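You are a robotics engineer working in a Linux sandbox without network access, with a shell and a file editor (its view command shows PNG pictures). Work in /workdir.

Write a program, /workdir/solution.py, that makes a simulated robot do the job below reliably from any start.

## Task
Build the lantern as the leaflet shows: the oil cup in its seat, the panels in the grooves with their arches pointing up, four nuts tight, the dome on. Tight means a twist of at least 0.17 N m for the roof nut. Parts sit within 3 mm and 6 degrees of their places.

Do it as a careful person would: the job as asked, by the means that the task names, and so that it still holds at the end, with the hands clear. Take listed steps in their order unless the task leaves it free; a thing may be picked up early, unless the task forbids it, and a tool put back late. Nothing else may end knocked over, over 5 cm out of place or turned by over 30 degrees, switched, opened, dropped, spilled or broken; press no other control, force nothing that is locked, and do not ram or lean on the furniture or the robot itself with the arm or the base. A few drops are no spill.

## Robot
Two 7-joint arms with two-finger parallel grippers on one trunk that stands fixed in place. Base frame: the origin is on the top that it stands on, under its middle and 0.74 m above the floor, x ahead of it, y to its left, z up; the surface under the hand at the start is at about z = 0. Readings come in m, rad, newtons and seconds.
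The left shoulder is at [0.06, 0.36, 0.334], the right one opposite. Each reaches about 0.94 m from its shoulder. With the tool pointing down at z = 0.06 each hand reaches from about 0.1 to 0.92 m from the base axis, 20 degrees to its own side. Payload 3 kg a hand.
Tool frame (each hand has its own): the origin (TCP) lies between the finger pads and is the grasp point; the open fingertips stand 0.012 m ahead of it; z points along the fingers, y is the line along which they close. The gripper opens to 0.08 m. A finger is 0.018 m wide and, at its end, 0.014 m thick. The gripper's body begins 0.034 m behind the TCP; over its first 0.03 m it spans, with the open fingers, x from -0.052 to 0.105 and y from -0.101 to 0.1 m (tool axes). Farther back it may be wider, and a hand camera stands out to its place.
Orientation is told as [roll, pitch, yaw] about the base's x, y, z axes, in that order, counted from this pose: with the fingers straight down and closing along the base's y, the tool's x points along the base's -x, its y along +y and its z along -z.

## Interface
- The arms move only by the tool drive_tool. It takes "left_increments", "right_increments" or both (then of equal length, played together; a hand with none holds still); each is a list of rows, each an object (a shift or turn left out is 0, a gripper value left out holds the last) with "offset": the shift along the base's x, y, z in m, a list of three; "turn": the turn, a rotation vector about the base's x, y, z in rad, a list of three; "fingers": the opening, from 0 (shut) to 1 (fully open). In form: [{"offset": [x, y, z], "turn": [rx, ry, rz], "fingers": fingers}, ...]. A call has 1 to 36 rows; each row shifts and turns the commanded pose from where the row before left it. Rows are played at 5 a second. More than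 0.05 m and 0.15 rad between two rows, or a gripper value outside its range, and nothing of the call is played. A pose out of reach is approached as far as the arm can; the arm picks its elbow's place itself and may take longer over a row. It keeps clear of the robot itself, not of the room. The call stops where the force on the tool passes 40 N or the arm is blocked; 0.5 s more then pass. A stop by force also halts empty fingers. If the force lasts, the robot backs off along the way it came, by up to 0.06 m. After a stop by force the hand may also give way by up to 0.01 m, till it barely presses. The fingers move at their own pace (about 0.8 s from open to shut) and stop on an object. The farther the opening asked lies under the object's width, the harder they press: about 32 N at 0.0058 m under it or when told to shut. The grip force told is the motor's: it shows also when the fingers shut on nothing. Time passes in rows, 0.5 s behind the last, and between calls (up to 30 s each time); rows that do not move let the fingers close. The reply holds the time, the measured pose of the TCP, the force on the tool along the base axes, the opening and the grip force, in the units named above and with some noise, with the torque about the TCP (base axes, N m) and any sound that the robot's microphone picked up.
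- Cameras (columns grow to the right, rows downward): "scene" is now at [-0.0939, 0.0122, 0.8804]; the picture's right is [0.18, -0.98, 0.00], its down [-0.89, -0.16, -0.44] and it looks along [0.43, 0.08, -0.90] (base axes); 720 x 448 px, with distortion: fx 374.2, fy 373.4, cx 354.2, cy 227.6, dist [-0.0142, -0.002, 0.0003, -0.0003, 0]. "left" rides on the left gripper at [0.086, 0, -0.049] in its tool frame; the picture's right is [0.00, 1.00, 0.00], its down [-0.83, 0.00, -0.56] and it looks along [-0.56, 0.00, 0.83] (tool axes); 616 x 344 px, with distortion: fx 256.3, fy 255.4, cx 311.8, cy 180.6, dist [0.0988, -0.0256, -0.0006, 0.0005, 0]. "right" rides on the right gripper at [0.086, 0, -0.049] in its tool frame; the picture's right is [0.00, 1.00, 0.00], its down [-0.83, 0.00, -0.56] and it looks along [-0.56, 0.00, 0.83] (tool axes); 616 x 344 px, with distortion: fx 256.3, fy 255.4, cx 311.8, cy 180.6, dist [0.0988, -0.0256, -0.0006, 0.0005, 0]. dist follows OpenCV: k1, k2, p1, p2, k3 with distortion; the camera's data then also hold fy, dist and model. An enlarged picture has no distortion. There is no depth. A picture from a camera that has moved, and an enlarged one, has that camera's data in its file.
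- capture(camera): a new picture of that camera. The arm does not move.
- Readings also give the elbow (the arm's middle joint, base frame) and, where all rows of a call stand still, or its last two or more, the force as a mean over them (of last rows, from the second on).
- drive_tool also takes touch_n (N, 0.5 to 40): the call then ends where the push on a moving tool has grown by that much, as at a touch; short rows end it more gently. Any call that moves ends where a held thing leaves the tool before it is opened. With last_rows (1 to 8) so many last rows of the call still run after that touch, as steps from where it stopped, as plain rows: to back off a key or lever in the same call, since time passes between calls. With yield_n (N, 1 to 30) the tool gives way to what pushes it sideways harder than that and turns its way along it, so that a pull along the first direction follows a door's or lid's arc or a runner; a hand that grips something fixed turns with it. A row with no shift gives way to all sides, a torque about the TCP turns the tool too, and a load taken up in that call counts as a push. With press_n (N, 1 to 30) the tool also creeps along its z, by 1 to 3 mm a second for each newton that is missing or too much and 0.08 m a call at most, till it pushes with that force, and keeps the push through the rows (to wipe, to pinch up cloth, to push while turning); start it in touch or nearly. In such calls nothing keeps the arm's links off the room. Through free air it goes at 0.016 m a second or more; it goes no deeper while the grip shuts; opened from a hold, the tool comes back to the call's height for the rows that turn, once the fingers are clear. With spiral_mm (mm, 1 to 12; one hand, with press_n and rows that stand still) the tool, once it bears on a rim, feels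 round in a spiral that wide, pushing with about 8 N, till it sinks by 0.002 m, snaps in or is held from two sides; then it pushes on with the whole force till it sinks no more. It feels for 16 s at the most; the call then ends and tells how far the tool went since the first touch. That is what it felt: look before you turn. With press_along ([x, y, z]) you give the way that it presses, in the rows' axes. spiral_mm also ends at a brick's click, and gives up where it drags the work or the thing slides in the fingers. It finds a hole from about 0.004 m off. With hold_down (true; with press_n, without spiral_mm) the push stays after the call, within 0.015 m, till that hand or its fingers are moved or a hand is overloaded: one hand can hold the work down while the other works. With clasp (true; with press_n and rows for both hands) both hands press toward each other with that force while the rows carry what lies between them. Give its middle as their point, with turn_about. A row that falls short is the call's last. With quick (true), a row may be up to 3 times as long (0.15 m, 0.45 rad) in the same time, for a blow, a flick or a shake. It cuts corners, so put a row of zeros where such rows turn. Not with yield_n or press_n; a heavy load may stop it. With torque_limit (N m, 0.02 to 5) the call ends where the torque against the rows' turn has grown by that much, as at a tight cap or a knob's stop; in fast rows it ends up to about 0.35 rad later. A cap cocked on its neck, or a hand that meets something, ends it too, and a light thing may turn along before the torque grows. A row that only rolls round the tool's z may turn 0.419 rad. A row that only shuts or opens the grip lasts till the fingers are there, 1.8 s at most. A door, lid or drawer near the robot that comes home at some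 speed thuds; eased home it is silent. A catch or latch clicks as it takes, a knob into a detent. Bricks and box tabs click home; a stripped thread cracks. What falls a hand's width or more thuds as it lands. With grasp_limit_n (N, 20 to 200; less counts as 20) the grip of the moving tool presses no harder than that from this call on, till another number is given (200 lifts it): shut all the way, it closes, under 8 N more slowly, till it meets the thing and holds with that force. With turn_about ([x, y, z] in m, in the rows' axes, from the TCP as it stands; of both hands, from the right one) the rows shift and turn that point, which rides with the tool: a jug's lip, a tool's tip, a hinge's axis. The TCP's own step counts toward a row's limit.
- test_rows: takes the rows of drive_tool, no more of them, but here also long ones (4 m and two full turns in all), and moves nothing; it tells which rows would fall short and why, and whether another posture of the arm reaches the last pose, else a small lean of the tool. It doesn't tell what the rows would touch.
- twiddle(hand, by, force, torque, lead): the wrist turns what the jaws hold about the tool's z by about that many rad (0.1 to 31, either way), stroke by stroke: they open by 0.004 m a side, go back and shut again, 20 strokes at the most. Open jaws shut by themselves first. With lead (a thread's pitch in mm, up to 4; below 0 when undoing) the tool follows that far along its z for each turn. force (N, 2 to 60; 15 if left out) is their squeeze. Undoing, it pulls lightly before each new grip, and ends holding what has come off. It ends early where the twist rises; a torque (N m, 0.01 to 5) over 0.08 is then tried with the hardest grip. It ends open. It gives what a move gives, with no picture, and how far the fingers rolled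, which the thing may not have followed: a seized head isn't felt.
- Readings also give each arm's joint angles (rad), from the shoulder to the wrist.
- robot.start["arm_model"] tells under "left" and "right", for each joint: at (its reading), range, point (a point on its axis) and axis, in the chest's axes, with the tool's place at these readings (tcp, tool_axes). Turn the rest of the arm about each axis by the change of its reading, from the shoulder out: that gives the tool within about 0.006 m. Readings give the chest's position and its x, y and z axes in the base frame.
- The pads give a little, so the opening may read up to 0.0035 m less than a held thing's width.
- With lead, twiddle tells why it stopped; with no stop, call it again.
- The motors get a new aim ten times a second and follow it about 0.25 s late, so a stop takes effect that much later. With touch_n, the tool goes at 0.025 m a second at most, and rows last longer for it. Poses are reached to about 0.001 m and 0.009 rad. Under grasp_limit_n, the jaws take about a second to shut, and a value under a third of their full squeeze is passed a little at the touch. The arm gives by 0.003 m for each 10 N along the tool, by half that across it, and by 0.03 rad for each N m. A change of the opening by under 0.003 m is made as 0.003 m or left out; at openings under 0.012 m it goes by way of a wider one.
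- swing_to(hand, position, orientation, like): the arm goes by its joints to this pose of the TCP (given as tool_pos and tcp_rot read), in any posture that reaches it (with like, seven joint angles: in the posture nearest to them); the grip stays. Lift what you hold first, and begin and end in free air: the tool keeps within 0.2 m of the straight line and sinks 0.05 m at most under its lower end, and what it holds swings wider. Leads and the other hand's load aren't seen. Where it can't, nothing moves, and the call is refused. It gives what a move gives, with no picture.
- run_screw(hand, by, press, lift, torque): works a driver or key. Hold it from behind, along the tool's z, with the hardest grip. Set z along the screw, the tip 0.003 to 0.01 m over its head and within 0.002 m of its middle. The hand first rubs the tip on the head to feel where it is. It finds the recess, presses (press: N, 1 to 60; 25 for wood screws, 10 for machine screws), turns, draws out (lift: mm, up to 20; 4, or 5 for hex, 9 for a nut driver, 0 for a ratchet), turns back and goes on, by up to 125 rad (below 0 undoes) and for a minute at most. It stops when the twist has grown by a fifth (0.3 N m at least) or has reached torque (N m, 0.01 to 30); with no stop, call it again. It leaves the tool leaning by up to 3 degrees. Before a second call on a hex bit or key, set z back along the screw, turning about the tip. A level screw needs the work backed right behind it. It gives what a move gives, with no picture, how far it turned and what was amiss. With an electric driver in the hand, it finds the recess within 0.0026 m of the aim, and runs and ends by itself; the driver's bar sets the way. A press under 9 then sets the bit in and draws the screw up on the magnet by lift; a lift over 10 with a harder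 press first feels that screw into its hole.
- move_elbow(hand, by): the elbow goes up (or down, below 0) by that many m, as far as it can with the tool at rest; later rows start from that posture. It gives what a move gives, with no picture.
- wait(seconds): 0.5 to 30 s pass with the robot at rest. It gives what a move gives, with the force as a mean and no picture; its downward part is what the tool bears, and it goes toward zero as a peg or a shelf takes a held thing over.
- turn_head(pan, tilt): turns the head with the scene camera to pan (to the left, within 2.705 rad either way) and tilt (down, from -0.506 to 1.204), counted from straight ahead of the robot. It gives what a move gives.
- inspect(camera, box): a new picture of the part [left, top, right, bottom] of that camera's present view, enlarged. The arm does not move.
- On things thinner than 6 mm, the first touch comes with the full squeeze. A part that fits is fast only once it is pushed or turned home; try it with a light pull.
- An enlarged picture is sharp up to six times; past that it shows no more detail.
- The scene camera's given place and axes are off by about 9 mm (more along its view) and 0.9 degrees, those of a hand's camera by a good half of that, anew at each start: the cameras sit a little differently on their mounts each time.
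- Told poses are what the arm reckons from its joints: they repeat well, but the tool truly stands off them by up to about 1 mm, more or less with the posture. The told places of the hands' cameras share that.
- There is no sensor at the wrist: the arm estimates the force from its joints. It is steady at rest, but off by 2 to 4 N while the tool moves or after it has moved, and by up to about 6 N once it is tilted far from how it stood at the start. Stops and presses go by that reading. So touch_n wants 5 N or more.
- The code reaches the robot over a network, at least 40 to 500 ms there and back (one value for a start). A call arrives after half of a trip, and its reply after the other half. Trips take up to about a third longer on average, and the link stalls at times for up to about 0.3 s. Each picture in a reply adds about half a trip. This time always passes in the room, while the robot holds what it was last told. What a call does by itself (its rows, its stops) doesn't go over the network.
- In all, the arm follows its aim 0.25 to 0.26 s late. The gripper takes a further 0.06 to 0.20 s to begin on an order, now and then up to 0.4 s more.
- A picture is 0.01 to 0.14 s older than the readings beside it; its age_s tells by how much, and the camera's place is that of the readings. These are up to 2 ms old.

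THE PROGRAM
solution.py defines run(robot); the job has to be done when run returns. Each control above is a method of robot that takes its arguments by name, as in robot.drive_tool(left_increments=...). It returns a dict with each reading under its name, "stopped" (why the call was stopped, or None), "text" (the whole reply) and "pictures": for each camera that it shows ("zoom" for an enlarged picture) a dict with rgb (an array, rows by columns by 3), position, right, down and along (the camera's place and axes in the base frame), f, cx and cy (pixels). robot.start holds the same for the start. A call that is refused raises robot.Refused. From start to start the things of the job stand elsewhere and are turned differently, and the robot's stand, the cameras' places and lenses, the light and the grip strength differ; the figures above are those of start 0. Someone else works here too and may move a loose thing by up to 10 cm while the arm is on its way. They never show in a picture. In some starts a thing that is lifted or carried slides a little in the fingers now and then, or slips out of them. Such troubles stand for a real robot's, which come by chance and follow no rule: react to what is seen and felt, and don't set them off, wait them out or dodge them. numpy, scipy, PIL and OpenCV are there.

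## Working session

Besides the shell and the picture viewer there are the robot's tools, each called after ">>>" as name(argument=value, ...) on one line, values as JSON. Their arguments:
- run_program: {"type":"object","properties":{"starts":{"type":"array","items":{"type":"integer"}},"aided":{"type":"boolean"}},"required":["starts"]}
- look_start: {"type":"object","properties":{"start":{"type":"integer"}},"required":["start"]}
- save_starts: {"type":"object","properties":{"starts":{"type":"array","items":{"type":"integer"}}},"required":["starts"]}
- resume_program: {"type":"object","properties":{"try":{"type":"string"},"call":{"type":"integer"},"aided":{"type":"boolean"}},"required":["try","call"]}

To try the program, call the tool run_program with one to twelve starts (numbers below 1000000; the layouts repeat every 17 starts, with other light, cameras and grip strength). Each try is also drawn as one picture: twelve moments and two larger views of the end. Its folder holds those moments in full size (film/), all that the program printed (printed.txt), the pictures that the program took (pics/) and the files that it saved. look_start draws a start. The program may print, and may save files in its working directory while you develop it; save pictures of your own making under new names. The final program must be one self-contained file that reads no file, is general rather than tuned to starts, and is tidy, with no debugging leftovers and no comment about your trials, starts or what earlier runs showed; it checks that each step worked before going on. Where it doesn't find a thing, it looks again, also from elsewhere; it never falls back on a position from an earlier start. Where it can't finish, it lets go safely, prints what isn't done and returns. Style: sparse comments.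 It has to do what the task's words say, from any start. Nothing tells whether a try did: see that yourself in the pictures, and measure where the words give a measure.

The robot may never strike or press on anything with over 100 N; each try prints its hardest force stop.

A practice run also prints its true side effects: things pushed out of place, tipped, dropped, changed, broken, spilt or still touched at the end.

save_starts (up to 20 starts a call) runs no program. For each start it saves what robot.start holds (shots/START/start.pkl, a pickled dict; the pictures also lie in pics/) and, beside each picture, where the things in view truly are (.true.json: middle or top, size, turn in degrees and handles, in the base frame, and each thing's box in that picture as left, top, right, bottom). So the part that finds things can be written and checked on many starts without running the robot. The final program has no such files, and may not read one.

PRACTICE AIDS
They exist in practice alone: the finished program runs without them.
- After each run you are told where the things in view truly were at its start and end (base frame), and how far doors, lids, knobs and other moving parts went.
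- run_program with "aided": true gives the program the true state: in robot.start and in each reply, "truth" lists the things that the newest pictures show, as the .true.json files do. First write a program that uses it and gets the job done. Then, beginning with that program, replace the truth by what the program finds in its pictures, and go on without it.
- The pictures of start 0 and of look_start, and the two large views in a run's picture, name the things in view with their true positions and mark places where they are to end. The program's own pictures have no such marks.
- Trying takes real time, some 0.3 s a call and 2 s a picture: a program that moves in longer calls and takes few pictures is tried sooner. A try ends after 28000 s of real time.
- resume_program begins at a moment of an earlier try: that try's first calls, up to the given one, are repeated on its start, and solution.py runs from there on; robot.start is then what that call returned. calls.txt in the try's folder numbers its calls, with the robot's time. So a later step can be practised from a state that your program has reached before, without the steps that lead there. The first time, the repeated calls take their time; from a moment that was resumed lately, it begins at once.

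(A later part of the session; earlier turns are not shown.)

```bash
cd /workdir && cat src/c_vision.py
```

```text
# ---------------------------------------------------------------- vision

def blur(image, sigma):
    return cv2.GaussianBlur(image, (0, 0), sigma)


def grow(mask, pixels):
    size = 2 * int(abs(pixels)) + 1
    disc = cv2.getStructuringElement(cv2.MORPH_ELLIPSE, (size, size))
    return (cv2.dilate if pixels > 0 else cv2.erode)(mask.astype(np.uint8), disc) > 0


def spread_over(sizes, count):
    """Even samples of pieces of these sizes: each one's piece, and how far along it it lies."""
    marks = (np.arange(count) + 0.5) * sizes.sum() / max(count, 1)
    index, part = np.divmod(np.interp(marks, np.r_[0, np.cumsum(sizes)], np.arange(len(sizes) + 1)), 1)
    return index.astype(int), part


class View:
    """An enlarged (and so undistorted) picture with the pose of its camera."""

    def __init__(self, picture, mount=SAME):
        self.pose = frame(picture['position'], [picture[axis] for axis in ('right', 'down', 'along')]) @ mount
        self.focal = picture['f']
        self.centre = np.array([picture['cx'], picture['cy']]) - 0.5
        self.size = np.array(picture['rgb'].shape[1::-1])
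        self.rgb = picture['rgb'].astype(np.float32)
        self.image = np.sqrt(blur(self.rgb, 0.8) + 8)
        self.fingers, self.wood, self.grains = [], np.zeros(2), {}

    def project(self, points):
        local = (points - self.pose[:3, 3]) @ self.pose[:3, :3]
        return local[..., :2] / np.maximum(local[..., 2:], 0.01) * self.focal + self.centre

    def ground(self, pixels, z=0.):
        rays = np.insert((pixels - self.centre) / self.focal, 2, 1, -1) @ self.pose[:3, :3].T
        return self.pose[:3, 3] + rays * (z - self.pose[2, 3]) / np.minimum(rays[..., 2:], -1e-3)

    def shows(self, pixels, border=4):
        return np.all((pixels > border) & (pixels < self.size - 1 - border), -1)

    def scale(self, point):
        """Pixels to the metre at that point."""
        return self.focal / max((point - self.pose[:3, 3]) @ self.pose[:3, 2], 0.01)

    def outline(self, things, scale=1., pad=0):
        """Mask of what the things cover."""
        mask = np.zeros(np.round(self.size[::-1] * scale).astype(int) + 2 * pad, np.uint8)
        for thing in things:
            pose = thing.pose
            for piece in thing.shape.pieces:
                pixels = (np.clip(self.project(apply(pose, piece)), -5000, 5000) + 0.5) * scale - 0.5 + pad
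                cv2.fillConvexPoly(mask, cv2.convexHull((8 * pixels).astype(np.int32)), 1, shift=3)
        return mask > 0

    def tints(self):
        level = np.log(blur(self.rgb, 1.) + 10)
        return level[..., :2] - level[..., 1:]

    def masks(self):
        """Where the picture shows brass or pale wood, and where the dark table."""
        red, yellow = np.moveaxis(self.tints() - self.wood, 2, 0)
        brass = yellow - 0.8 * red > 0.13
        brass &= yellow > 0
        glint = self.rgb.min(2) > 200
        brass |= glint & grow(brass, 6)
        return brass, ~brass & (red > -0.13)

    def grain(self, sigma):
        """Direction of the picture's edges as cosine and sine of twice the angle."""
        if not self.grains:
            dx, dy = (cv2.Sobel(self.image, -1, *order, scale=1 / 8) for order in ((1, 0), (0, 1)))
            xx, yy, xy = (dx * dx).mean(2), (dy * dy).mean(2), (dx * dy).mean(2)
            self.grains[0] = np.dstack([xx - yy, 2 * xy]) / (xx + yy + 0.04)[..., None]
        if sigma not in self.grains:
            self.grains[sigma] = blur(self.grains[0], sigma)
        return self.grains[sigma]

    def hidden(self, points, things):
        eye, hidden = self.pose[:3, 3], np.zeros(len(points), bool)
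        for thing in things + self.fingers:
            back = inv(thing.pose)
            start, rays = apply(back, eye), (points - eye) @ back[:3, :3].T
            for planes in thing.shape.planes:
                slope = rays @ planes[:, :3].T
                cut = -(planes[:, :3] @ start + planes[:, 3] + 0.15 * MM) / np.where(slope == 0, 1e-12, slope)
                hidden |= np.where(slope < 0, cut, 0).max(1) < np.where(slope >= 0, cut, 1).min(1)
        return hidden

    def contour(self, things, others=(), count=500):
        """Points on the visible edges of the things, and the edges' directions."""
        ends = []
        for thing in things:
            pose, edges = thing.pose, thing.shape.edges
            sight = apply(inv(pose), self.pose[:3, 3]) - edges[:, 0]
            front = np.einsum('ekd,ed->ek', edges[:, 2:], sight) > 0
            ends.append(apply(pose, edges[np.where(thing.shape.sharp, front.any(1), front.sum(1) == 1), :2]))
        points, ways = self.dots(np.vstack(ends), 4 * count)
        seen = np.flatnonzero(~self.hidden(points, list(things) + list(others)))
        seen = seen[::len(seen) // count + 1]
        return points[seen], ways[seen]

    def dots(self, ends, count):
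        lengths = norm(np.diff(self.project(ends), axis=1)[:, 0], axis=1).clip(1e-6, 2000)
        index, part = spread_over(lengths, int(lengths.sum() / 2.5))
        start, end = ends[index].swapaxes(0, 1)
        points = start + part[:, None] * (end - start)
        keep = np.flatnonzero(self.shows(self.project(points)))
        keep = keep[::len(keep) // count + 1]
        return points[keep], unit(end - start)[keep]

    def motion(self, points, ways, axes, spread):
        """Pixels, edge normals and how the pixels move with each of the six freedoms."""
        pixels, local = self.project(points), apply(inv(axes), points)
        moves = [np.tile(axis, (len(points), 1)) for axis in np.eye(3)] + [np.cross(axis, local) for axis in np.eye(3)]
        rates = [(self.project(points + 1e-5 * move @ axes[:3, :3].T) - pixels) * 1e5 for move in moves]
        normals = unit(self.project(points + 1e-5 * ways) - pixels) @ [[0, -1], [1, 0]]
        return pixels, normals, np.stack(rates, 2) * spread

    def search(self, pixels, normals, rates):
        """The move within the spread that lays most of the contour on edges of its direction."""
        pixels, normals, rates = (part[::len(pixels) // 200 + 1] for part in (pixels, normals, rates))
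        twice = np.c_[normals[:, 0] ** 2 - normals[:, 1] ** 2, 2 * normals.prod(1)].astype(np.float32)
        span = np.sqrt(np.mean(np.einsum('nd,ndk->nk', normals, rates) ** 2, 0)) + 1e-9
        moves = np.vstack([np.zeros(6), RANDOM.uniform(-1, 1, (2500, 6))])
        for sigma in (6, 3, 1.5, 1):
            if sigma > 1 and sigma > span.max() / 4:
                continue
            for _ in range(2):
                spots = (pixels + (moves @ rates.reshape(-1, 6).T).reshape(len(moves), -1, 2)).astype(np.float32)
                score = np.einsum('mnd,nd->m', cv2.remap(self.grain(sigma), spots, None, cv2.INTER_LINEAR), twice)
                best = moves[np.argsort(-score * (1 - 0.02 * np.sum(moves ** 2, 1)))[:40]]
                jitter = RANDOM.normal(size=(800, 6)) * np.minimum(0.7 * sigma / span, 0.3)
                moves = np.vstack([best, np.clip(np.tile(best, (20, 1)) + jitter, -1, 1)])
        return moves[0]

    def snap(self, pixels, normals, window):
        """Distance along each normal to the picture's edge, and that edge's weight."""
        steps = np.arange(-window - 1, window + 1.1, 0.5)
        line = pixels[:, None] + steps[:, None] * normals[:, None]
        side = (normals @ [[0, 1], [-1, 0]])[:, None]
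        values = sum(cv2.remap(self.image, (line + k * side).astype(np.float32), None, cv2.INTER_LINEAR,
                               borderMode=cv2.BORDER_REPLICATE) for k in (-1.5, 0, 1.5)) / 3
        slope = np.sqrt(np.mean((values[:, 2:] - values[:, :-2]) ** 2, 2))
        before, here, after = slope[:, :-2], slope[:, 1:-1], slope[:, 2:]
        peaks = here * ((here >= before) & (here >= after))
        at = np.arange(len(pixels)), np.argmax(peaks * np.exp(-(steps[2:-2] / window) ** 2), 1)
        fine = (before - after)[at] / np.minimum((before + after - 2 * here)[at], -1e-6)
        return steps[2:-2][at[1]] + 0.25 * np.clip(fine, -1, 1), peaks[at] ** 2 / (peaks[at] ** 2 + 0.02)

    def align(self, points, ways, axes, spread, search=True):
        """The move that lays a contour on the picture, and the share of it that finds an edge.

        The spread bounds the shifts along and the turns about the given axes.
        """
        if len(points) < 30:
            return SAME, 0.
        state = self.search(*self.motion(points, ways, axes, spread)) if search else np.zeros(6)
        grain = max(1., 0.15 * MM * self.scale(points.mean(0)))
        for window in (3, 3, 2, 2, 2, 0):
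            move = axes @ shift(*(state * spread)[:3]) @ spin(*(state * spread)[3:]) @ inv(axes)
            if window:
                pixels, normals, rates = self.motion(apply(move, points), ways @ move[:3, :3].T, axes, spread)
                error, weight = self.snap(pixels, normals, window * grain)
                weight = weight * self.shows(pixels) * np.exp(-(error / (0.7 * window * grain)) ** 2)
                rows = np.einsum('nd,ndk->nk', normals, rates)
                prior = 20 * grain ** 2
                state = state + np.linalg.solve(rows.T * weight @ rows + prior * np.eye(6),
                                                rows.T @ (weight * error) - prior * state)
        return move, float(weight.mean())

    def fit(self, thing, axes, spread, others=()):
        """Moves the thing to where the picture shows it; tells how well it fits there."""
        things = [member for member in thing.family() if member is thing or thing.kind != 'panel rack']
        others = [other for other in {*others, *thing.family()} if other not in things]
        for search in (True, False):
            move, support = self.align(*self.contour(things, others), axes, np.array(spread), search)
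            thing.move(move @ thing.pose)
            axes = move @ axes
        return support

    def evidence(self, known):
        """1 where the picture shows a part that is not a known one, -1 where the table, else 0."""
        brass, table = self.masks()
        margin = 2 + 0.003 * self.scale(self.ground(self.size / 2))
        return (brass & ~grow(self.outline(known), margin)) - table.astype(np.float32) * ~self.outline(self.fingers)

    def blobs(self, known):
        """Bounds, middle and size in square metres of the unexplained things on the table."""
        evidence = self.evidence(known)
        count, labels, stats, middles = cv2.connectedComponentsWithStats(grow(evidence > 0, 1).astype(np.uint8))
        for label in 1 + np.argsort(-stats[1:, 4]):
            area = stats[label, 4] / self.scale(self.ground(middles[label], 0.015)) ** 2
            around = grow(labels == label, 6) & ~grow(labels == label, 2) if area > 2e-4 else None
            if around is not None and np.mean(evidence[around] < 0) > 0.35:
                yield np.array([stats[label, :2], stats[label, :2] + stats[label, 2:4]]), middles[label], area

    def match(self, thing, middle, evidence, scale, pad):
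        """Slides a thing over the table to where its outline covers the most of a blob."""
        centre = cloud(thing.family()).mean(0)
        for _ in range(2):
            step = self.ground(middle, centre[2]) - centre
            thing.move(shift(*step) @ thing.pose)
            centre = centre + step
            mask = self.outline(thing.family(), scale, pad)
            left, top, width, height = cv2.boundingRect(grow(mask, 3).astype(np.uint8))
            if not mask.any():
                return -np.inf
            stencil = (1.5 * mask - 0.5 * grow(mask, 3))[top:top + height, left:left + width]
            score = cv2.matchTemplate(evidence, stencil.astype(np.float32), cv2.TM_CCORR)
            rows, columns = np.indices(score.shape)
            score[np.hypot(rows - top, columns - left) > 40] = -np.inf
            _, best, _, (column, row) = cv2.minMaxLoc(score)
            middle = middle + np.array([column - left, row - top]) / scale
        thing.move(shift(*(self.ground(middle, centre[2]) - centre)) @ thing.pose)
        return best

    def identify(self, middle, wanted, known):
        """Which of the wanted things a blob shows best, and its pose; None if it shows none."""
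        evidence, pad = self.evidence(known), 40
        scale = min(1., 550 / self.scale(self.ground(middle, 0.015)))
        small = np.pad(cv2.resize(evidence, None, fx=scale, fy=scale, interpolation=cv2.INTER_AREA), pad)
        found = []
        for thing in {thing.kind: thing for thing in wanted}.values():
            before = thing.pose
            for rest in [SAME] * (thing.kind not in MARKS) + [LYING['nut']] * (thing.kind == 'nut'):
                tried, period = [], 360 if thing.load or rest is not SAME else 90 * (thing.kind not in ROUND)
                for yaw in np.arange(0, period or 1, 15):
                    thing.move(spin(z=yaw * DEG) @ rest)
                    tried.append((self.match(thing, middle, small, scale, pad), thing.pose))
                for _, pose in sorted(tried, key=lambda pair: -pair[0])[:2]:
                    thing.move(pose)
                    mask, whole = self.outline(thing.family()), self.shows(self.project(cloud(thing.family())), -15).all()
                    if whole and evidence[mask].sum() > 0.4 * mask.sum():
                        axes = shift(*cloud([thing]).mean(0))
                        support = self.fit(thing, axes, [0.008, 0.008, 0, 0, 0, 0.25 * bool(period)], known)
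                        mask = self.outline(thing.family())
                        around = evidence[grow(mask, 5 / scale) & ~grow(mask, 2 / scale)]
                        merit = support * evidence[mask].mean() * np.mean(around <= 0)
                        found.append((merit * np.sqrt(mask.sum()) * (merit > 0.33), thing, thing.pose, merit, support))
            thing.move(before)
        self.found = found
        best = max(found, key=lambda entry: entry[0], default=(0,))
        return best[1:3] if best[0] > 0 else None


class Search:
    """Finds a fallen part, however it lies, in several views of one place."""

    def __init__(self, views, thing, known):
        self.views, self.thing, self.known, self.maps = views, thing, known, []
        shape = thing.shape
        self.middle = (shape.points.min(0) + shape.points.max(0)) / 2
        lengths = norm(shape.edges[:, 1] - shape.edges[:, 0], axis=1)
        index, part = spread_over(lengths, 400 if thing.kind in ROUND else 80)
        edges, self.sharp = shape.edges[index].astype(np.float32), shape.sharp[index]
        self.points = (edges[:, 0] + part[:, None] * (edges[:, 1] - edges[:, 0]) - self.middle).astype(np.float32)
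        self.ways, self.normals = unit(edges[:, 1] - edges[:, 0]), edges[:, 2:]
        hull = ConvexHull(shape.points)
        corners = shape.points[hull.simplices] - self.middle
        index, _ = spread_over(norm(np.cross(*(corners[:, 1:] - corners[:, :1]).swapaxes(0, 1)), axis=1), 120)
        self.skin = np.einsum('nk,nkd->nd', RANDOM.dirichlet([1, 1, 1], len(index)), corners[index]).astype(np.float32)
        self.facing = hull.equations[index, :3].astype(np.float32)
        for view in views:
            pixels = 0.004 * view.scale(view.ground(view.size / 2))
            explained = np.zeros(view.size[::-1], bool)
            explained[tuple(view.project(view.contour(known, count=4000)[0]).round().astype(int).T[::-1])] = True
            explained = grow(explained, 0.3 * pixels + 1) | grow(view.outline(view.fingers), pixels)
            evidence, (brass, _) = view.evidence(known), view.masks()
            body = np.minimum(1.5 * evidence, -0.5 * ~(brass | view.outline(known + view.fingers)))
            body[grow(grow(evidence > 0, 0.6 * pixels), -0.6 * pixels)] = 1
            self.maps.append((np.dstack([view.grain(0) * ~explained[..., None], body]).astype(np.float32), explained))

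    def score(self, axes, middles, sigma):
        """How well edges and body agree with the pictures, blurred by sigma, for many poses."""
        total, some = 0, slice(None, None, 1 + 2 * (sigma > 0.0045 and len(self.points) > 100))
        for view, (image, _) in zip(self.views, self.maps):
            pixels = max(1., sigma * view.scale(middles.mean(0)))
            turn = (axes.swapaxes(1, 2) @ view.pose[:3, :3]).astype(np.float32)
            place = ((middles - view.pose[:3, 3]) @ view.pose[:3, :3]).astype(np.float32)[:, None]

            def sample(points, layers, outside=0):
                local = points @ turn + place
                flat = local[..., :2] / np.maximum(local[..., 2:], 0.01)
                spots = (flat * view.focal + view.centre).astype(np.float32)
                return flat, cv2.remap(layers, spots, None, cv2.INTER_LINEAR, borderValue=outside)

            points = self.points[some]
            flat, values = sample(points, blur(image[..., :2], pixels) * np.float32(0.8 * pixels))
            ways = self.ways[some] @ turn
            dx, dy = np.moveaxis(ways[..., :2] - flat * ways[..., 2:], 2, 0)
            eye = -(place @ turn.swapaxes(1, 2))[:, 0]
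            a, b = (eye @ normal.T > np.sum(normal * points, 1) for normal in self.normals[some].swapaxes(0, 1))
            length = np.hypot(dx, dy) + 1e-6
            seen = np.where(self.sharp[some], a | b, a ^ b) * length
            agree = ((dy * dy - dx * dx) * values[..., 0] - 2 * dx * dy * values[..., 1]) / length ** 2
            total += np.sum(seen * agree.clip(-1, 1), 1) / (seen.sum(1) + 1)
            covered = sample(self.skin, blur(image[..., 2], 0.6 * pixels), -0.5)[1]
            total += 2 * np.mean(covered * np.abs(unit(eye) @ self.facing.T), 1)
        return total

    def likely_spots(self, spot, count, doubt):
        """Places near the spot where the views show something new, or, with the weight doubt, can't tell."""
        spots = np.r_[spot[:2], 0] + RANDOM.normal(0, 0.06, (60000, 3))
        spots[:, 2], weights = abs(spots[:, 2]), 1e-9
        for view, (image, _) in zip(self.views, self.maps):
            pixels = view.project(spots)
            columns, rows = np.clip(pixels, 0, view.size - 1).astype(int).T
            weights *= np.interp(image[rows, columns, 2], [-1, 0, 1], [0.003, doubt, 1]) * (0.02 + view.shows(pixels))
        return RANDOM.choice(spots, count, p=weights / weights.sum()) + RANDOM.normal(0, 0.004, (count, 3))

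    def scatter(self, middles, boxes):
        """Random ways to lie at these places, on the table or on other things."""
        count, rests = len(middles), np.array(RESTS[self.thing.kind])[:, :3, :3]
        spreads = RANDOM.choice([0, 0.1, 0.3, 1.2], count)[:, None]
        axes = (Rotation.from_rotvec(RANDOM.uniform(0, 2 * np.pi, (count, 1)) * [0, 0, 1])
                * Rotation.from_rotvec(spreads * RANDOM.normal(size=(count, 3)))).as_matrix() @ RANDOM.choice(rests, count)
        points = self.skin[::3] @ axes.swapaxes(1, 2) + middles[:, None]
        rises = height(points, boxes) - points[..., 2]
        lowest = rises[np.arange(count), points[..., 2].argmin(1)]
        return axes, middles + np.outer(np.where(np.arange(count) % 2, lowest, rises.max(1)), [0, 0, 1])

    def candidates(self, spot, boxes):
        """A few distinct poses that fit the pictures."""
        found, levers = [], np.sqrt(np.sum(self.points ** 2, 1)[:, None] - self.points ** 2).max(0)
        for doubt in (0.01, 0.1, 1):
            axes, middles = self.scatter(self.likely_spots(spot, 12000, doubt), boxes)
            for sigma in MM * np.array([6, 5, 4, 3, 2.5, 2, 1.5, 1.2, 1, 0.8]):
                sunk = np.maximum(-(self.points @ axes[:, 2].T + middles[:, 2]).min(0) - 0.002, 0)
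                order = np.argsort(100 * sunk - self.score(axes, middles, sigma))
                niches = np.c_[middles / 0.012, 1.5 * axes[:, :, 2]].round()[order]
                best = order[np.sort(np.unique(niches, axis=0, return_index=True)[1])[:int(1.5e4 * sigma)]]
                leaders = [frame(middles[k], axes[k].T) @ shift(*-self.middle) for k in best[:4]]
                best = np.tile(np.r_[best, order[:15]], (30, 1))
                steps = sigma * RANDOM.normal(size=(*best.shape, 6)) * RANDOM.uniform(0.2, 1.5, (*best.shape, 1))
                steps[0] = 0
                best, steps = best.ravel(), steps.reshape(-1, 6)
                axes = axes[best] @ Rotation.from_rotvec(steps[:, 3:] / levers).as_matrix()
                middles = middles[best] + steps[:, :3]
            found += leaders
        return found

    def merit(self, pose, play):
        """Fits the part within this play of a pose; tells how well the pictures show it there."""
        thing, turn = self.thing, play / np.abs(self.points).max()
        thing.move(pose)
        for view in self.views * 2:
            spread = np.array([play] * 3 + [turn] * 2 + [turn * (thing.kind not in ROUND)])
            move, _ = view.align(*view.contour([thing], self.known, 250), thing.pose @ shift(*self.middle), spread, False)
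            thing.move(move @ thing.pose)
        weights, covered, union = [np.zeros(60)], 0, 30
        for view, (image, explained) in zip(self.views, self.maps):
            points, ways = view.contour([thing], self.known, 2000)
            if len(points):
                pixels, normals, _ = view.motion(points, ways, SAME, np.zeros(6))
                error, weight = view.snap(pixels, normals, 2)
                fresh = ~explained[tuple(pixels.round().astype(int).T[::-1])]
                weights.append((weight * np.exp(-(error / 1.5) ** 2))[fresh])
                mask = view.outline([thing])
                near = grow(mask, 0.008 * view.scale(thing.pose[:3, 3]))
                covered += image[..., 2][mask].sum()
                union += np.sum(mask | near & (image[..., 2] > 0))
        self.parts = np.concatenate(weights).mean(), covered / union
        return np.concatenate(weights).mean() + 0.5 * covered / union + 0.1 * (resting(thing) is not None)


def turn_right_way(views, thing, known):
    """Swaps head and foot of a post or panel if its marks say so; tells whether they did."""
    kind, flips = MARKS[thing.kind]
    others, supports = [other for other in known if other is not thing], []
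    for flip in flips:
        marks = Thing(kind, thing.pose @ flip)
        supports.append(sum(view.align(*view.contour([marks], others + [thing]), marks.pose,
                                       MM * np.array([0.5, 0.5, 1, 0, 0, 0]))[1] for view in views))
    thing.move(thing.pose @ flips[np.argmax(supports)])
    return np.argmax(supports) > 0


def find_grooves(view, post):
    """Turns a post by quarters till its grooves lie as the notches in its top; tells whether it had to."""
    votes = np.zeros(4)
    for k, side in enumerate(turns(4)):
        points, ways = view.dots(apply(post.pose @ side, NOTCH_EDGES), 100)
        seen = ~view.hidden(points, [post])
        if seen.sum() > 0.6 * len(points):
            pixels, normals, _ = view.motion(points[seen], ways[seen], SAME, np.zeros(6))
            votes[k] = np.mean(view.snap(pixels, normals, max(1.5, 0.5 * MM * view.scale(points[0])))[1] ** 5) - 0.6
    quarter = np.argmax(votes + np.roll(votes, -1) + [0.1, 0, 0, 0])
    post.move(post.pose @ turns(4)[quarter])
    return quarter > 0
```

```bash
cd /workdir && cat src/b_shapes.py src/e_cell.py
```

```text
# ---------------------------------------------------------------- shapes (given in mm)

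def circle(count=24):
    angle = np.arange(count) * 2 * np.pi / count
    return np.c_[np.cos(angle), np.sin(angle)] * 2 / (1 + np.cos(np.pi / count))


def oblong(x=1., y=1., corner=0.):
    """Outline with these half widths and rounded corners."""
    steps = np.linspace(0, np.pi / 2, 5) if corner else np.zeros(1)
    signs = (1, 1), (-1, 1), (-1, -1), (1, -1)
    return np.array([(sx * (x - corner) + corner * np.cos(a), sy * (y - corner) + corner * np.sin(a))
                     for k, (sx, sy) in enumerate(signs) for a in steps + k * np.pi / 2])


def slab(outline, low, high, place=SAME):
    return outline, [(0, low), (1, low), (1, high), (0, high)], place


def pit(outline, size, top, depth, x, y):
    return outline, [(1.2 * size, top), (size, top), (size, top - depth)], shift(x * MM, y * MM)


class Shape:
    """Edges and convex pieces of lofts: outlines scaled along a profile of (scale, z)."""

    def __init__(self, *lofts, bulk=(), rounded=False):
        edges, self.pieces = [], []
        for outline, profile, place in lofts:
            rings = apply(place, MM * np.array([np.c_[outline * s, [z] * len(outline)] for s, z in profile]))
            ahead = np.roll(rings, -1, 1)
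            faces = unit(np.cross((ahead - rings)[1:] + (ahead - rings)[:-1], np.diff(rings, axis=0)))
            edges.append(np.stack([rings[1:-1], ahead[1:-1], faces[:-1], faces[1:]], 2))
            edges.append(np.stack([rings[:-1], rings[1:], faces, np.roll(faces, 1, 1)], 2))
            self.pieces += [np.vstack(rings[k:k + 2]) for k in range(len(profile) - 1)
                            if profile[k + 1][1] > profile[k][1]]
        self.edges = np.vstack([part.reshape(-1, 4, 3) for part in edges])
        self.sharp = (np.sum(self.edges[:, 2] * self.edges[:, 3], 1) < np.cos(33 * DEG)) & (not rounded)
        self.planes = [np.unique(ConvexHull(piece).equations.round(6), axis=0) for piece in self.pieces]
        self.points = np.vstack(self.pieces)
        # Rounded boxes for collision checks: half widths, corner radius, bottom, top.
        self.bulk = MM * np.array(bulk, float).reshape(-1, 5)


CORNERS = [(-41, -41), (41, -41), (41, 41), (-41, 41)]
GROOVED = np.array([(-7, -7), (7, -7), (7, -1.8), (3.3, -1.8), (3.3, 1.8), (7, 1.8), (7, 7), (1.8, 7),
                    (1.8, 3.3), (-1.8, 3.3), (-1.8, 7), (-7, 7)])
PANE = np.array([(-35, 0), (35, 0), (37, 4), (37, 91), (-37, 91), (-37, 4)])
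DIAMOND = np.array([(4, 0), (0, 4), (-4, 0), (0, -4)])
FOOT = oblong(), [(0, 0), (2.85, 0), (4.35, 1.5), (4.35, 11)], SAME
STUD = circle(16), [(3, 103), (3, 114), (2, 115), (0, 115)], SAME
SHAPES = {
    'base': Shape(slab(oblong(55, 55, 6.4), 2.5, 13),
                  (circle(), [(14.7, 13), (14.7, 18), (12.4, 18), (12.4, 13)], SAME),
                  *[pit(oblong(), 4.75, 13, 10, *corner) for corner in CORNERS],
                  bulk=[(55, 55, 7, 0, 13), (15, 15, 15, 0, 18)]),
    'cup': Shape((circle(), [(0, 0), (8.5, 0), (10.9, 1.6), (10.9, 7.2), (18.7, 13.9), (20, 26.4), (17.7, 26.4),
                             (17, 15)], SAME), bulk=[(20, 20, 20, 0, 30)]),
    'post': Shape(FOOT, slab(GROOVED, 11, 103), STUD, bulk=[(7, 7, 0, 0, 103), (3, 3, 3, 0, 115)]),
    'post ends': Shape(FOOT, STUD),
    'piercings': Shape(*[(DIAMOND, [(1.2, 1.2), (1, 1.2), (1, -1.2), (1.2, -1.2)],
                          shift(6.06 * MM * column, 0, (80 - 8.37 * row) * MM) @ spin(x=90 * DEG))
                         for row in range(6, 9) for column in (-4, -3, -2, 2, 3, 4) if (row + column) % 2 == 0],
                       slab(PANE, -1.2, 1.2, spin(x=90 * DEG))),
    'panel': Shape(slab(PANE, -1.2, 1.2, spin(x=90 * DEG)), bulk=[(37, 2, 0, 0, 91)]),
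    'roof': Shape(slab(oblong(55, 55, 6.4), 0, 3.2),
                  (circle(32), [(33, 3.2), (27, 9.2), (27, 17.7), (24.8, 17.7), (24.8, 9)], SAME),
                  *[pit(circle(12), 3.85, 3.2, 3, *corner) for corner in CORNERS],
                  bulk=[(55, 55, 7, 0, 3), (27, 27, 27, 0, 18)]),
    'nut': Shape((circle(), [(0, 0), (8.6, 0), (8.6, 3), (12.3, 5), (12.2, 17), (4.7, 25), (4.7, 28),
                             (0.5, 34), (0, 34)], SAME), bulk=[(12.5, 12.5, 12.5, 0, 33.5)], rounded=True),
    'dome': Shape((circle(), [(0, 0), (23, 0), (23, 7), (27.3, 7), (27.3, 9), (25, 10.5), (27.9, 18), (28.6, 23),
                              (27.6, 28.5), (20.8, 40), (17.4, 44), (5, 52.5), (5, 54), (7.5, 57), (7.5, 66), (2, 70),
                              (0.6, 78), (0, 78)], SAME),
                  bulk=[(28.5, 28.5, 28.5, 0, 45), (8, 8, 8, 0, 78)], rounded=True),
    'post rack': Shape(slab(oblong(100, 25), 0, 17), bulk=[(100, 25, 0, 0, 17)]),
    'panel rack': Shape(slab(oblong(50, 75), 0, 22), bulk=[(50, 75, 0, 0, 22)]),
    'leaflet': Shape(slab(np.array([(0, 0), (193, 0), (96.5, 265)]), 0, 420, spin(x=90 * DEG))),
    'finger': Shape(slab(oblong(9.5, 7.5), -8, 12, shift(y=7 * MM)), slab(oblong(11, 11), -36, -8, shift(y=17 * MM))),
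}
RACKED = {'post rack': ('post', [shift(x * MM, 0, 6 * MM) for x in (-78, -26, 26, 78)]),
          'panel rack': ('panel', [shift(0, y * MM, 6 * MM) for y in (-60, -20, 20, 60)])}
# Where the parts belong in the base's frame.
PLACES = {'cup': [shift(z=13 * MM) @ yaw for yaw in turns(24)],
          'post': [side @ shift(-41 * MM, -41 * MM, 2 * MM) for side in turns(4)],
          'panel': [side @ shift(0, -41 * MM, 13 * MM) @ flip for side in turns(4) for flip in turns(2)],
          'roof': [shift(z=105 * MM) @ yaw for yaw in turns(4)],
          'nut': [side @ shift(-41 * MM, -41 * MM, 108 * MM) @ yaw for side in turns(4) for yaw in turns(24)],
          'dome': [shift(z=116 * MM) @ yaw for yaw in turns(24)]}
GROOVE_TOPS = MM * np.array([(5, 0, 103), (0, 5, 103)])
NOTCH_EDGES = MM * np.array([[(4.3, y, 103), (6.4, y, 103)] for y in (-1.8, 1.8)])
LANTERN = 0.055, 0.055, 0, 0, 0.145
ROUND = 'cup', 'nut', 'dome'


def grounded(kind, pose):
    """The same attitude of a part, standing on the table over the origin."""
    points = apply(pose, SHAPES[kind].points)
    return shift(*-(points.min(0) + points.max(0))[:2] / 2, -points[:, 2].min()) @ pose


# The attitudes that a part can rest in on the table; the first is the one it is laid down in.
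RESTS = {kind: [grounded(kind, spin(y=tilt * DEG) @ spin(z=(kind == 'panel') * np.pi / 2)) for tilt in tilts]
         for kind, tilts in (('cup', (84, 0, 180)), ('post', (90, 0)), ('panel', (90,)), ('roof', (0, 180, 160)),
                             ('nut', (93, 0, 123)), ('dome', (100, 0)))}
LYING = {kind: rests[0] for kind, rests in RESTS.items() if kind != 'roof'}
# The turns about its axis after which a part is taken for the same.
SPINS = {'post': turns(4), 'panel': turns(2), 'roof': turns(4), **dict.fromkeys(ROUND, turns(24))}
# What tells a part's head from its foot, and the turns that leave the rest of it much the same.
MARKS = {'post': ('post ends', [shift(z=0.057) @ spin(y=angle) @ shift(z=-0.057) for angle in (0, np.pi)]),
         'panel': ('piercings', [shift(z=0.0455) @ spin(y=angle) @ shift(z=-0.0455) for angle in (0, np.pi)])}
# Edges of a pad of the open hand in the tool frame; they tell how the camera sits on its mount.
PAD_EDGES = MM * np.array([
    (7.8, 49.5, 11.6, 7.5, 41.1, 11.7), (9.8, 49.1, 8, 9.7, 49.2, -3),
    (9.2, 47.6, -5.5, -1.8, 47.7, -5.5), (-2.5, 40, 12.8, -6.3, 39.9, 11.7),
    (-7.5, 39.9, 9.6, -8.1, 40, 6.2), (-7.7, 39.8, 0.6, -7.7, 39.9, -4.4),
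    (-7.6, 47.5, -5.1, -7.5, 42, -5)]).reshape(-1, 2, 3)


class Thing:
    """A part. Its place is relative to what holds it: a rack, the base, an arm, or nothing."""

    def __init__(self, kind, place=SAME, holder=None):
        self.kind, self.shape, self.load, self.holder = kind, SHAPES[kind], [], None
        self.attach(holder, place)
        if kind in RACKED:
            content, slots = RACKED[kind]
            for slot in slots:
                Thing(content, slot, self)

    @property
    def pose(self):
        return self.place if self.holder is None else self.holder.pose @ self.place

    def attach(self, holder, place):
        if self.holder is not None:
            self.holder.load.remove(self)
        if holder is not None:
            holder.load.append(self)
        self.holder, self.place = holder, place

    def move(self, pose):
        self.place = pose if self.holder is None else inv(self.holder.pose) @ pose

    def boxes(self):
        return [(self.pose, box) for box in self.shape.bulk]

    def family(self):
        return [self] + [member for thing in self.load for member in thing.family()]


def upright(thing):
    return thing.pose[2, 2] > 0.95


def lying(thing, rest):
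    """The pose of a part, turned about its axis till it lies as a rest pose does."""
    pose, up = thing.pose, rest[2, :3]
    spins = [spin(z=heading(pose[2]) - heading(up))] if thing.kind in ROUND else SPINS[thing.kind]
    return max((pose @ turn for turn in spins), key=lambda pose: pose[2, :3] @ up)


def levelled(pose, rest):
    """The rest pose on the table under a pose that is nearly in it."""
    spot = pose @ inv(rest)
    return shift(*spot[:2, 3]) @ spin(z=heading(spot[:3, 0])) @ rest


def resting(thing):
    """The rest pose on the table that a part is nearly in, if any."""
    for rest in RESTS[thing.kind]:
        pose = lying(thing, rest) if abs(rest[2, 2]) < 0.99 else thing.pose
        way, turn = gap(pose, levelled(pose, rest))
        if norm(way) < 0.004 and norm(turn) < 0.12:
            return levelled(pose, rest)


def vacant(places, holder, thing):
    """Those of a holder's places that no other thing of this kind takes."""
    others = [other for other in holder.load if other.kind == thing.kind and other is not thing]
    return [place for place in places if all(norm((place - other.place)[:2, 3]) > 0.02 for other in others)]


def cloud(things):
    return np.vstack([apply(thing.pose, thing.shape.points) for thing in things])


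def box_gaps(points, pose, box):
    """How far points lie beside and over or under a rounded box."""
    x, y, corner, low, high = box
    a, b, c = (pose[:3, :3].T @ (points - pose[:3, 3]).reshape(-1, 3).T).reshape(3, *points.shape[:-1])
    side = np.hypot(np.maximum(abs(a) - (x - corner), 0), np.maximum(abs(b) - (y - corner), 0)) - corner
    return np.maximum(side, 0), np.maximum(np.maximum(low - c, c - high), 0)


def distance(points, boxes):
    nearest = np.full(points.shape[:-1], np.inf)
    for pose, box in boxes:
        nearest = np.minimum(nearest, np.hypot(*box_gaps(points, pose, box)))
    return nearest


def height(points, boxes):
    """Height of the table, or of the upright boxes, at these places."""
    tops = np.zeros(points.shape[:-1])
    for pose, box in boxes:
        if pose[2, 2] > 0.95:
            tops = np.maximum(tops, (box_gaps(points, pose, box)[0] == 0) * (pose[2, 3] + box[4]))
    return tops


# ---------------------------------------------------------------- the room

ROLLS = -np.pi / 2, 0, -np.pi, np.pi / 2, -2.4, -0.8


class Cell:
    """The robot, the room round it and the parts on the table."""

    def __init__(self, robot):
        self.robot, self.readings = robot, dict(robot.start)
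        self.arms = [Arm(name, self) for name in ('left', 'right')]
        self.columns = [(shift(*arm.chain.points[1, :2]), (radius, radius, radius, 0, top))
                        for arm in self.arms for radius, top in ((0.096, 0.22), (0.101, 0.152))]
        self.fixtures, self.leaflet = [], []
        self.grid = np.stack(np.meshgrid(np.arange(0, 1.1, 0.005), np.arange(-1.2, 1.2, 0.005), 0), -1)[:, :, 0]
        self.bare = np.zeros(self.grid.shape[:2], bool)
        self.things, self.missing = [], []

    def call(self, name, **arguments):
        try:
            reply = getattr(self.robot, name)(**arguments)
        except self.robot.Refused as refusal:
            raise Trouble(f'{name} was refused: {refusal}')
        self.readings.update(reply)
        return reply

    def other(self, arm):
        return self.arms[arm is self.arms[0]]

    def standing(self):
        """All parts whose place is known and that are not in a hand."""
        return [member for thing in self.things if thing.holder is None and thing not in self.missing
                for member in thing.family()]

    def known(self):
        return self.standing() + [thing for arm in self.arms for thing in arm.load]

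    def boxes(self, spare=()):
        return self.fixtures + [box for thing in self.standing() if thing not in spare for box in thing.boxes()]

    def survey(self, things):
        """Raises both arms, calibrates their cameras, maps the room and finds the things."""
        self.things, self.missing = list(things), list(things)
        lift = [{'offset': [-0.01, 0, 0.04]}] * 3
        self.call('drive_tool', left_increments=lift, right_increments=lift)
        for arm in self.arms:
            arm.swing(REST)
        for arm in self.arms:
            arm.calibrate()
        for roll in (0, -np.pi / 2):
            for arm in self.arms:
                arm.park(roll)
                view = arm.look()
                pixels = view.project(self.grid)
                seen = view.shows(pixels) & (norm(self.grid - view.pose[:3, 3], axis=2) < 1.25)
                columns, rows = pixels[seen].round().astype(int).T
                if not roll:
                    x, y, _ = self.grid[seen].T
                    arm.wood = view.wood = np.median(view.tints()[rows, columns][(x < 0.45) & (abs(y) < 0.45)], 0)
                self.bare[seen] |= grow(grow(np.logical_or(*view.masks()), -2), 2)[rows, columns]
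                self.scan(arm, view)
        self.map_room()
        if self.missing:
            self.find()

    def map_room(self):
        """Puts walls at the table's far and left edges, and the leaflet where the table is covered."""
        _, labels, stats, _ = cv2.connectedComponentsWithStats(grow(self.bare, -4).astype(np.uint8))
        table = grow(labels == 1 + np.argmax(stats[1:, 4]), 4)
        xs, ys = self.grid[0, :, 0], self.grid[:, 0, 1]
        self.far, (self.right, self.left) = xs[table.sum(0) > 40].max(), ys[table.sum(1) > 40][[0, -1]]
        self.fixtures = [(shift(self.far + 0.995), (1, 3, 0, -1, 3)), (shift(y=self.left + 1), (3, 1, 0, -1, 3)),
                         (shift(-0.01), (0.06, 0.05, 0.05, 0, 0.9)), (SAME, (0.07, 0.07, 0.07, 0, 0.03))]
        x, y = self.grid[..., 0], self.grid[..., 1]
        covered = ~table & (x > 0.3) & (x < self.far - 0.02) & (y > self.right + 0.02) & (y < self.left - 0.03)
        count, labels, stats, _ = cv2.connectedComponentsWithStats(grow(covered, -5).astype(np.uint8))
        if count > 1:
            covered &= grow(labels == 1 + np.argmax(stats[1:, 4]), 10)
            rows = np.flatnonzero(covered.sum(1) > 3)
            front = np.c_[xs[covered[rows].argmax(1)], ys[rows]]
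            near = front[front[:, 1] > front[-1, 1] - 0.3].astype(np.float32)
            dx, dy, x0, y0 = cv2.fitLine(near, cv2.DIST_L1, 0, 1e-3, 1e-3).ravel()
            corner = shift(x0 + (front[-1, 1] - y0) * dx / dy, front[-1, 1]) @ spin(z=-np.arctan(dx / dy))
            self.leaflet = [Thing('leaflet', corner)]
            self.fixtures += [(corner @ shift(0.097, -0.22), (0.102 - 0.024 * k, 0.228, 0, 0, 0.068 * (k + 1)))
                              for k in range(4)]

    def scan(self, arm, view):
        """Looks closely at each blob of the view that no known part explains."""
        for bounds, middle, area in list(view.blobs(self.known())):
            spot = view.ground(middle, 0.015)
            if not self.missing or not view.shows(bounds, 1).all() or spot[0] < 0 or norm(spot - view.pose[:3, 3]) > 1.1:
                continue
            corners = np.stack(np.meshgrid(*bounds.T), -1).reshape(-1, 2)
            close = arm.look(view.ground(corners, 0.015), 0.025)
            aim = close.project(spot)
            for _ in range(3):
                blobs = [blob for blob in close.blobs(self.known()) if close.shows(blob[0], 1).all()]
                found = blobs and self.missing and close.identify(
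                    min(blobs, key=lambda blob: norm(blob[1] - aim))[1], self.missing, self.known())
                if not found:
                    break
                thing, pose = found
                thing.move(pose)
                self.missing.remove(thing)

    def overviews(self, rolls):
        for roll in rolls:
            for arm in self.arms:
                self.other(arm).park()
                arm.park(roll)
                yield arm, arm.look()

    def find(self):
        """Looks from above, all round, for the things that are missing."""
        for arm, view in self.overviews(ROLLS):
            self.scan(arm, view)
            if not self.missing:
                return

    def clues(self, thing):
        """Places to look for a part at: unexplained blobs, where it was last, where it may be hidden."""
        last = cloud([thing]).mean(0)
        for rolls in (ROLLS[:2], ROLLS[2:]):
            spots = [view.ground(middle, 0.01) for _, view in self.overviews(rolls)
                     for _, middle, _ in view.blobs(self.known() + self.leaflet)]
            spots = [spot for spot in spots if 0 < spot[0] < self.far and self.right < spot[1] < self.left]
            yield from sorted(spots, key=lambda spot: norm(spot - last))[:3]
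            yield last
        yield from (other.pose[:3, 3] for other in self.things if other.load or other.kind in RACKED)

    def look_round(self, spot):
        """Up to three views of a place from different sides."""
        top = height(np.r_[spot[:2], 0] + np.insert(0.04 * circle(8), 2, 0, 1), self.boxes()).max().clip(0, 0.15)
        spot = np.r_[spot[:2], 0.02 + top / 2]
        poses = np.array([shift(*spot) @ yaw @ spin(y=tilt) @ FINGERS_DOWN @ shift(0.56 * far - 0.086, 0, 0.049 - 0.83 * far)
                          for far, tilt in ((0.3, 0), (0.37, 0), (0.33, -0.4)) for yaw in turns(12)])
        sides, tours = unit(poses[:, :2, 0]), []
        for arm in self.arms:
            costs, postures = arm.rate(poses[:, None], 0.08)
            costs, tour = np.minimum(2 * costs + 0.3 * (np.arange(36) // 12), 20), []
            for _ in range(3):
                tour.append((costs.min(), postures[costs.argmin()]))
                costs = costs + 4 * np.maximum(sides @ sides[costs.argmin()], 0) ** 2
            tours.append((sum(cost for cost, _ in tour), arm, [posture for cost, posture in tour if cost < 20]))
        _, arm, postures = min(tours, key=lambda tour: tour[0])
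        self.other(arm).park()
        views = []
        for posture in sorted(postures, key=lambda posture: posture[6]):
            try:
                arm.travel(posture)
                views.append(arm.look(spot + np.outer([-1, 1], [0, 0, top / 2]), 0.09))
            except Trouble:
                arm.barred.append(arm.chain.tool(posture))
        return views
```

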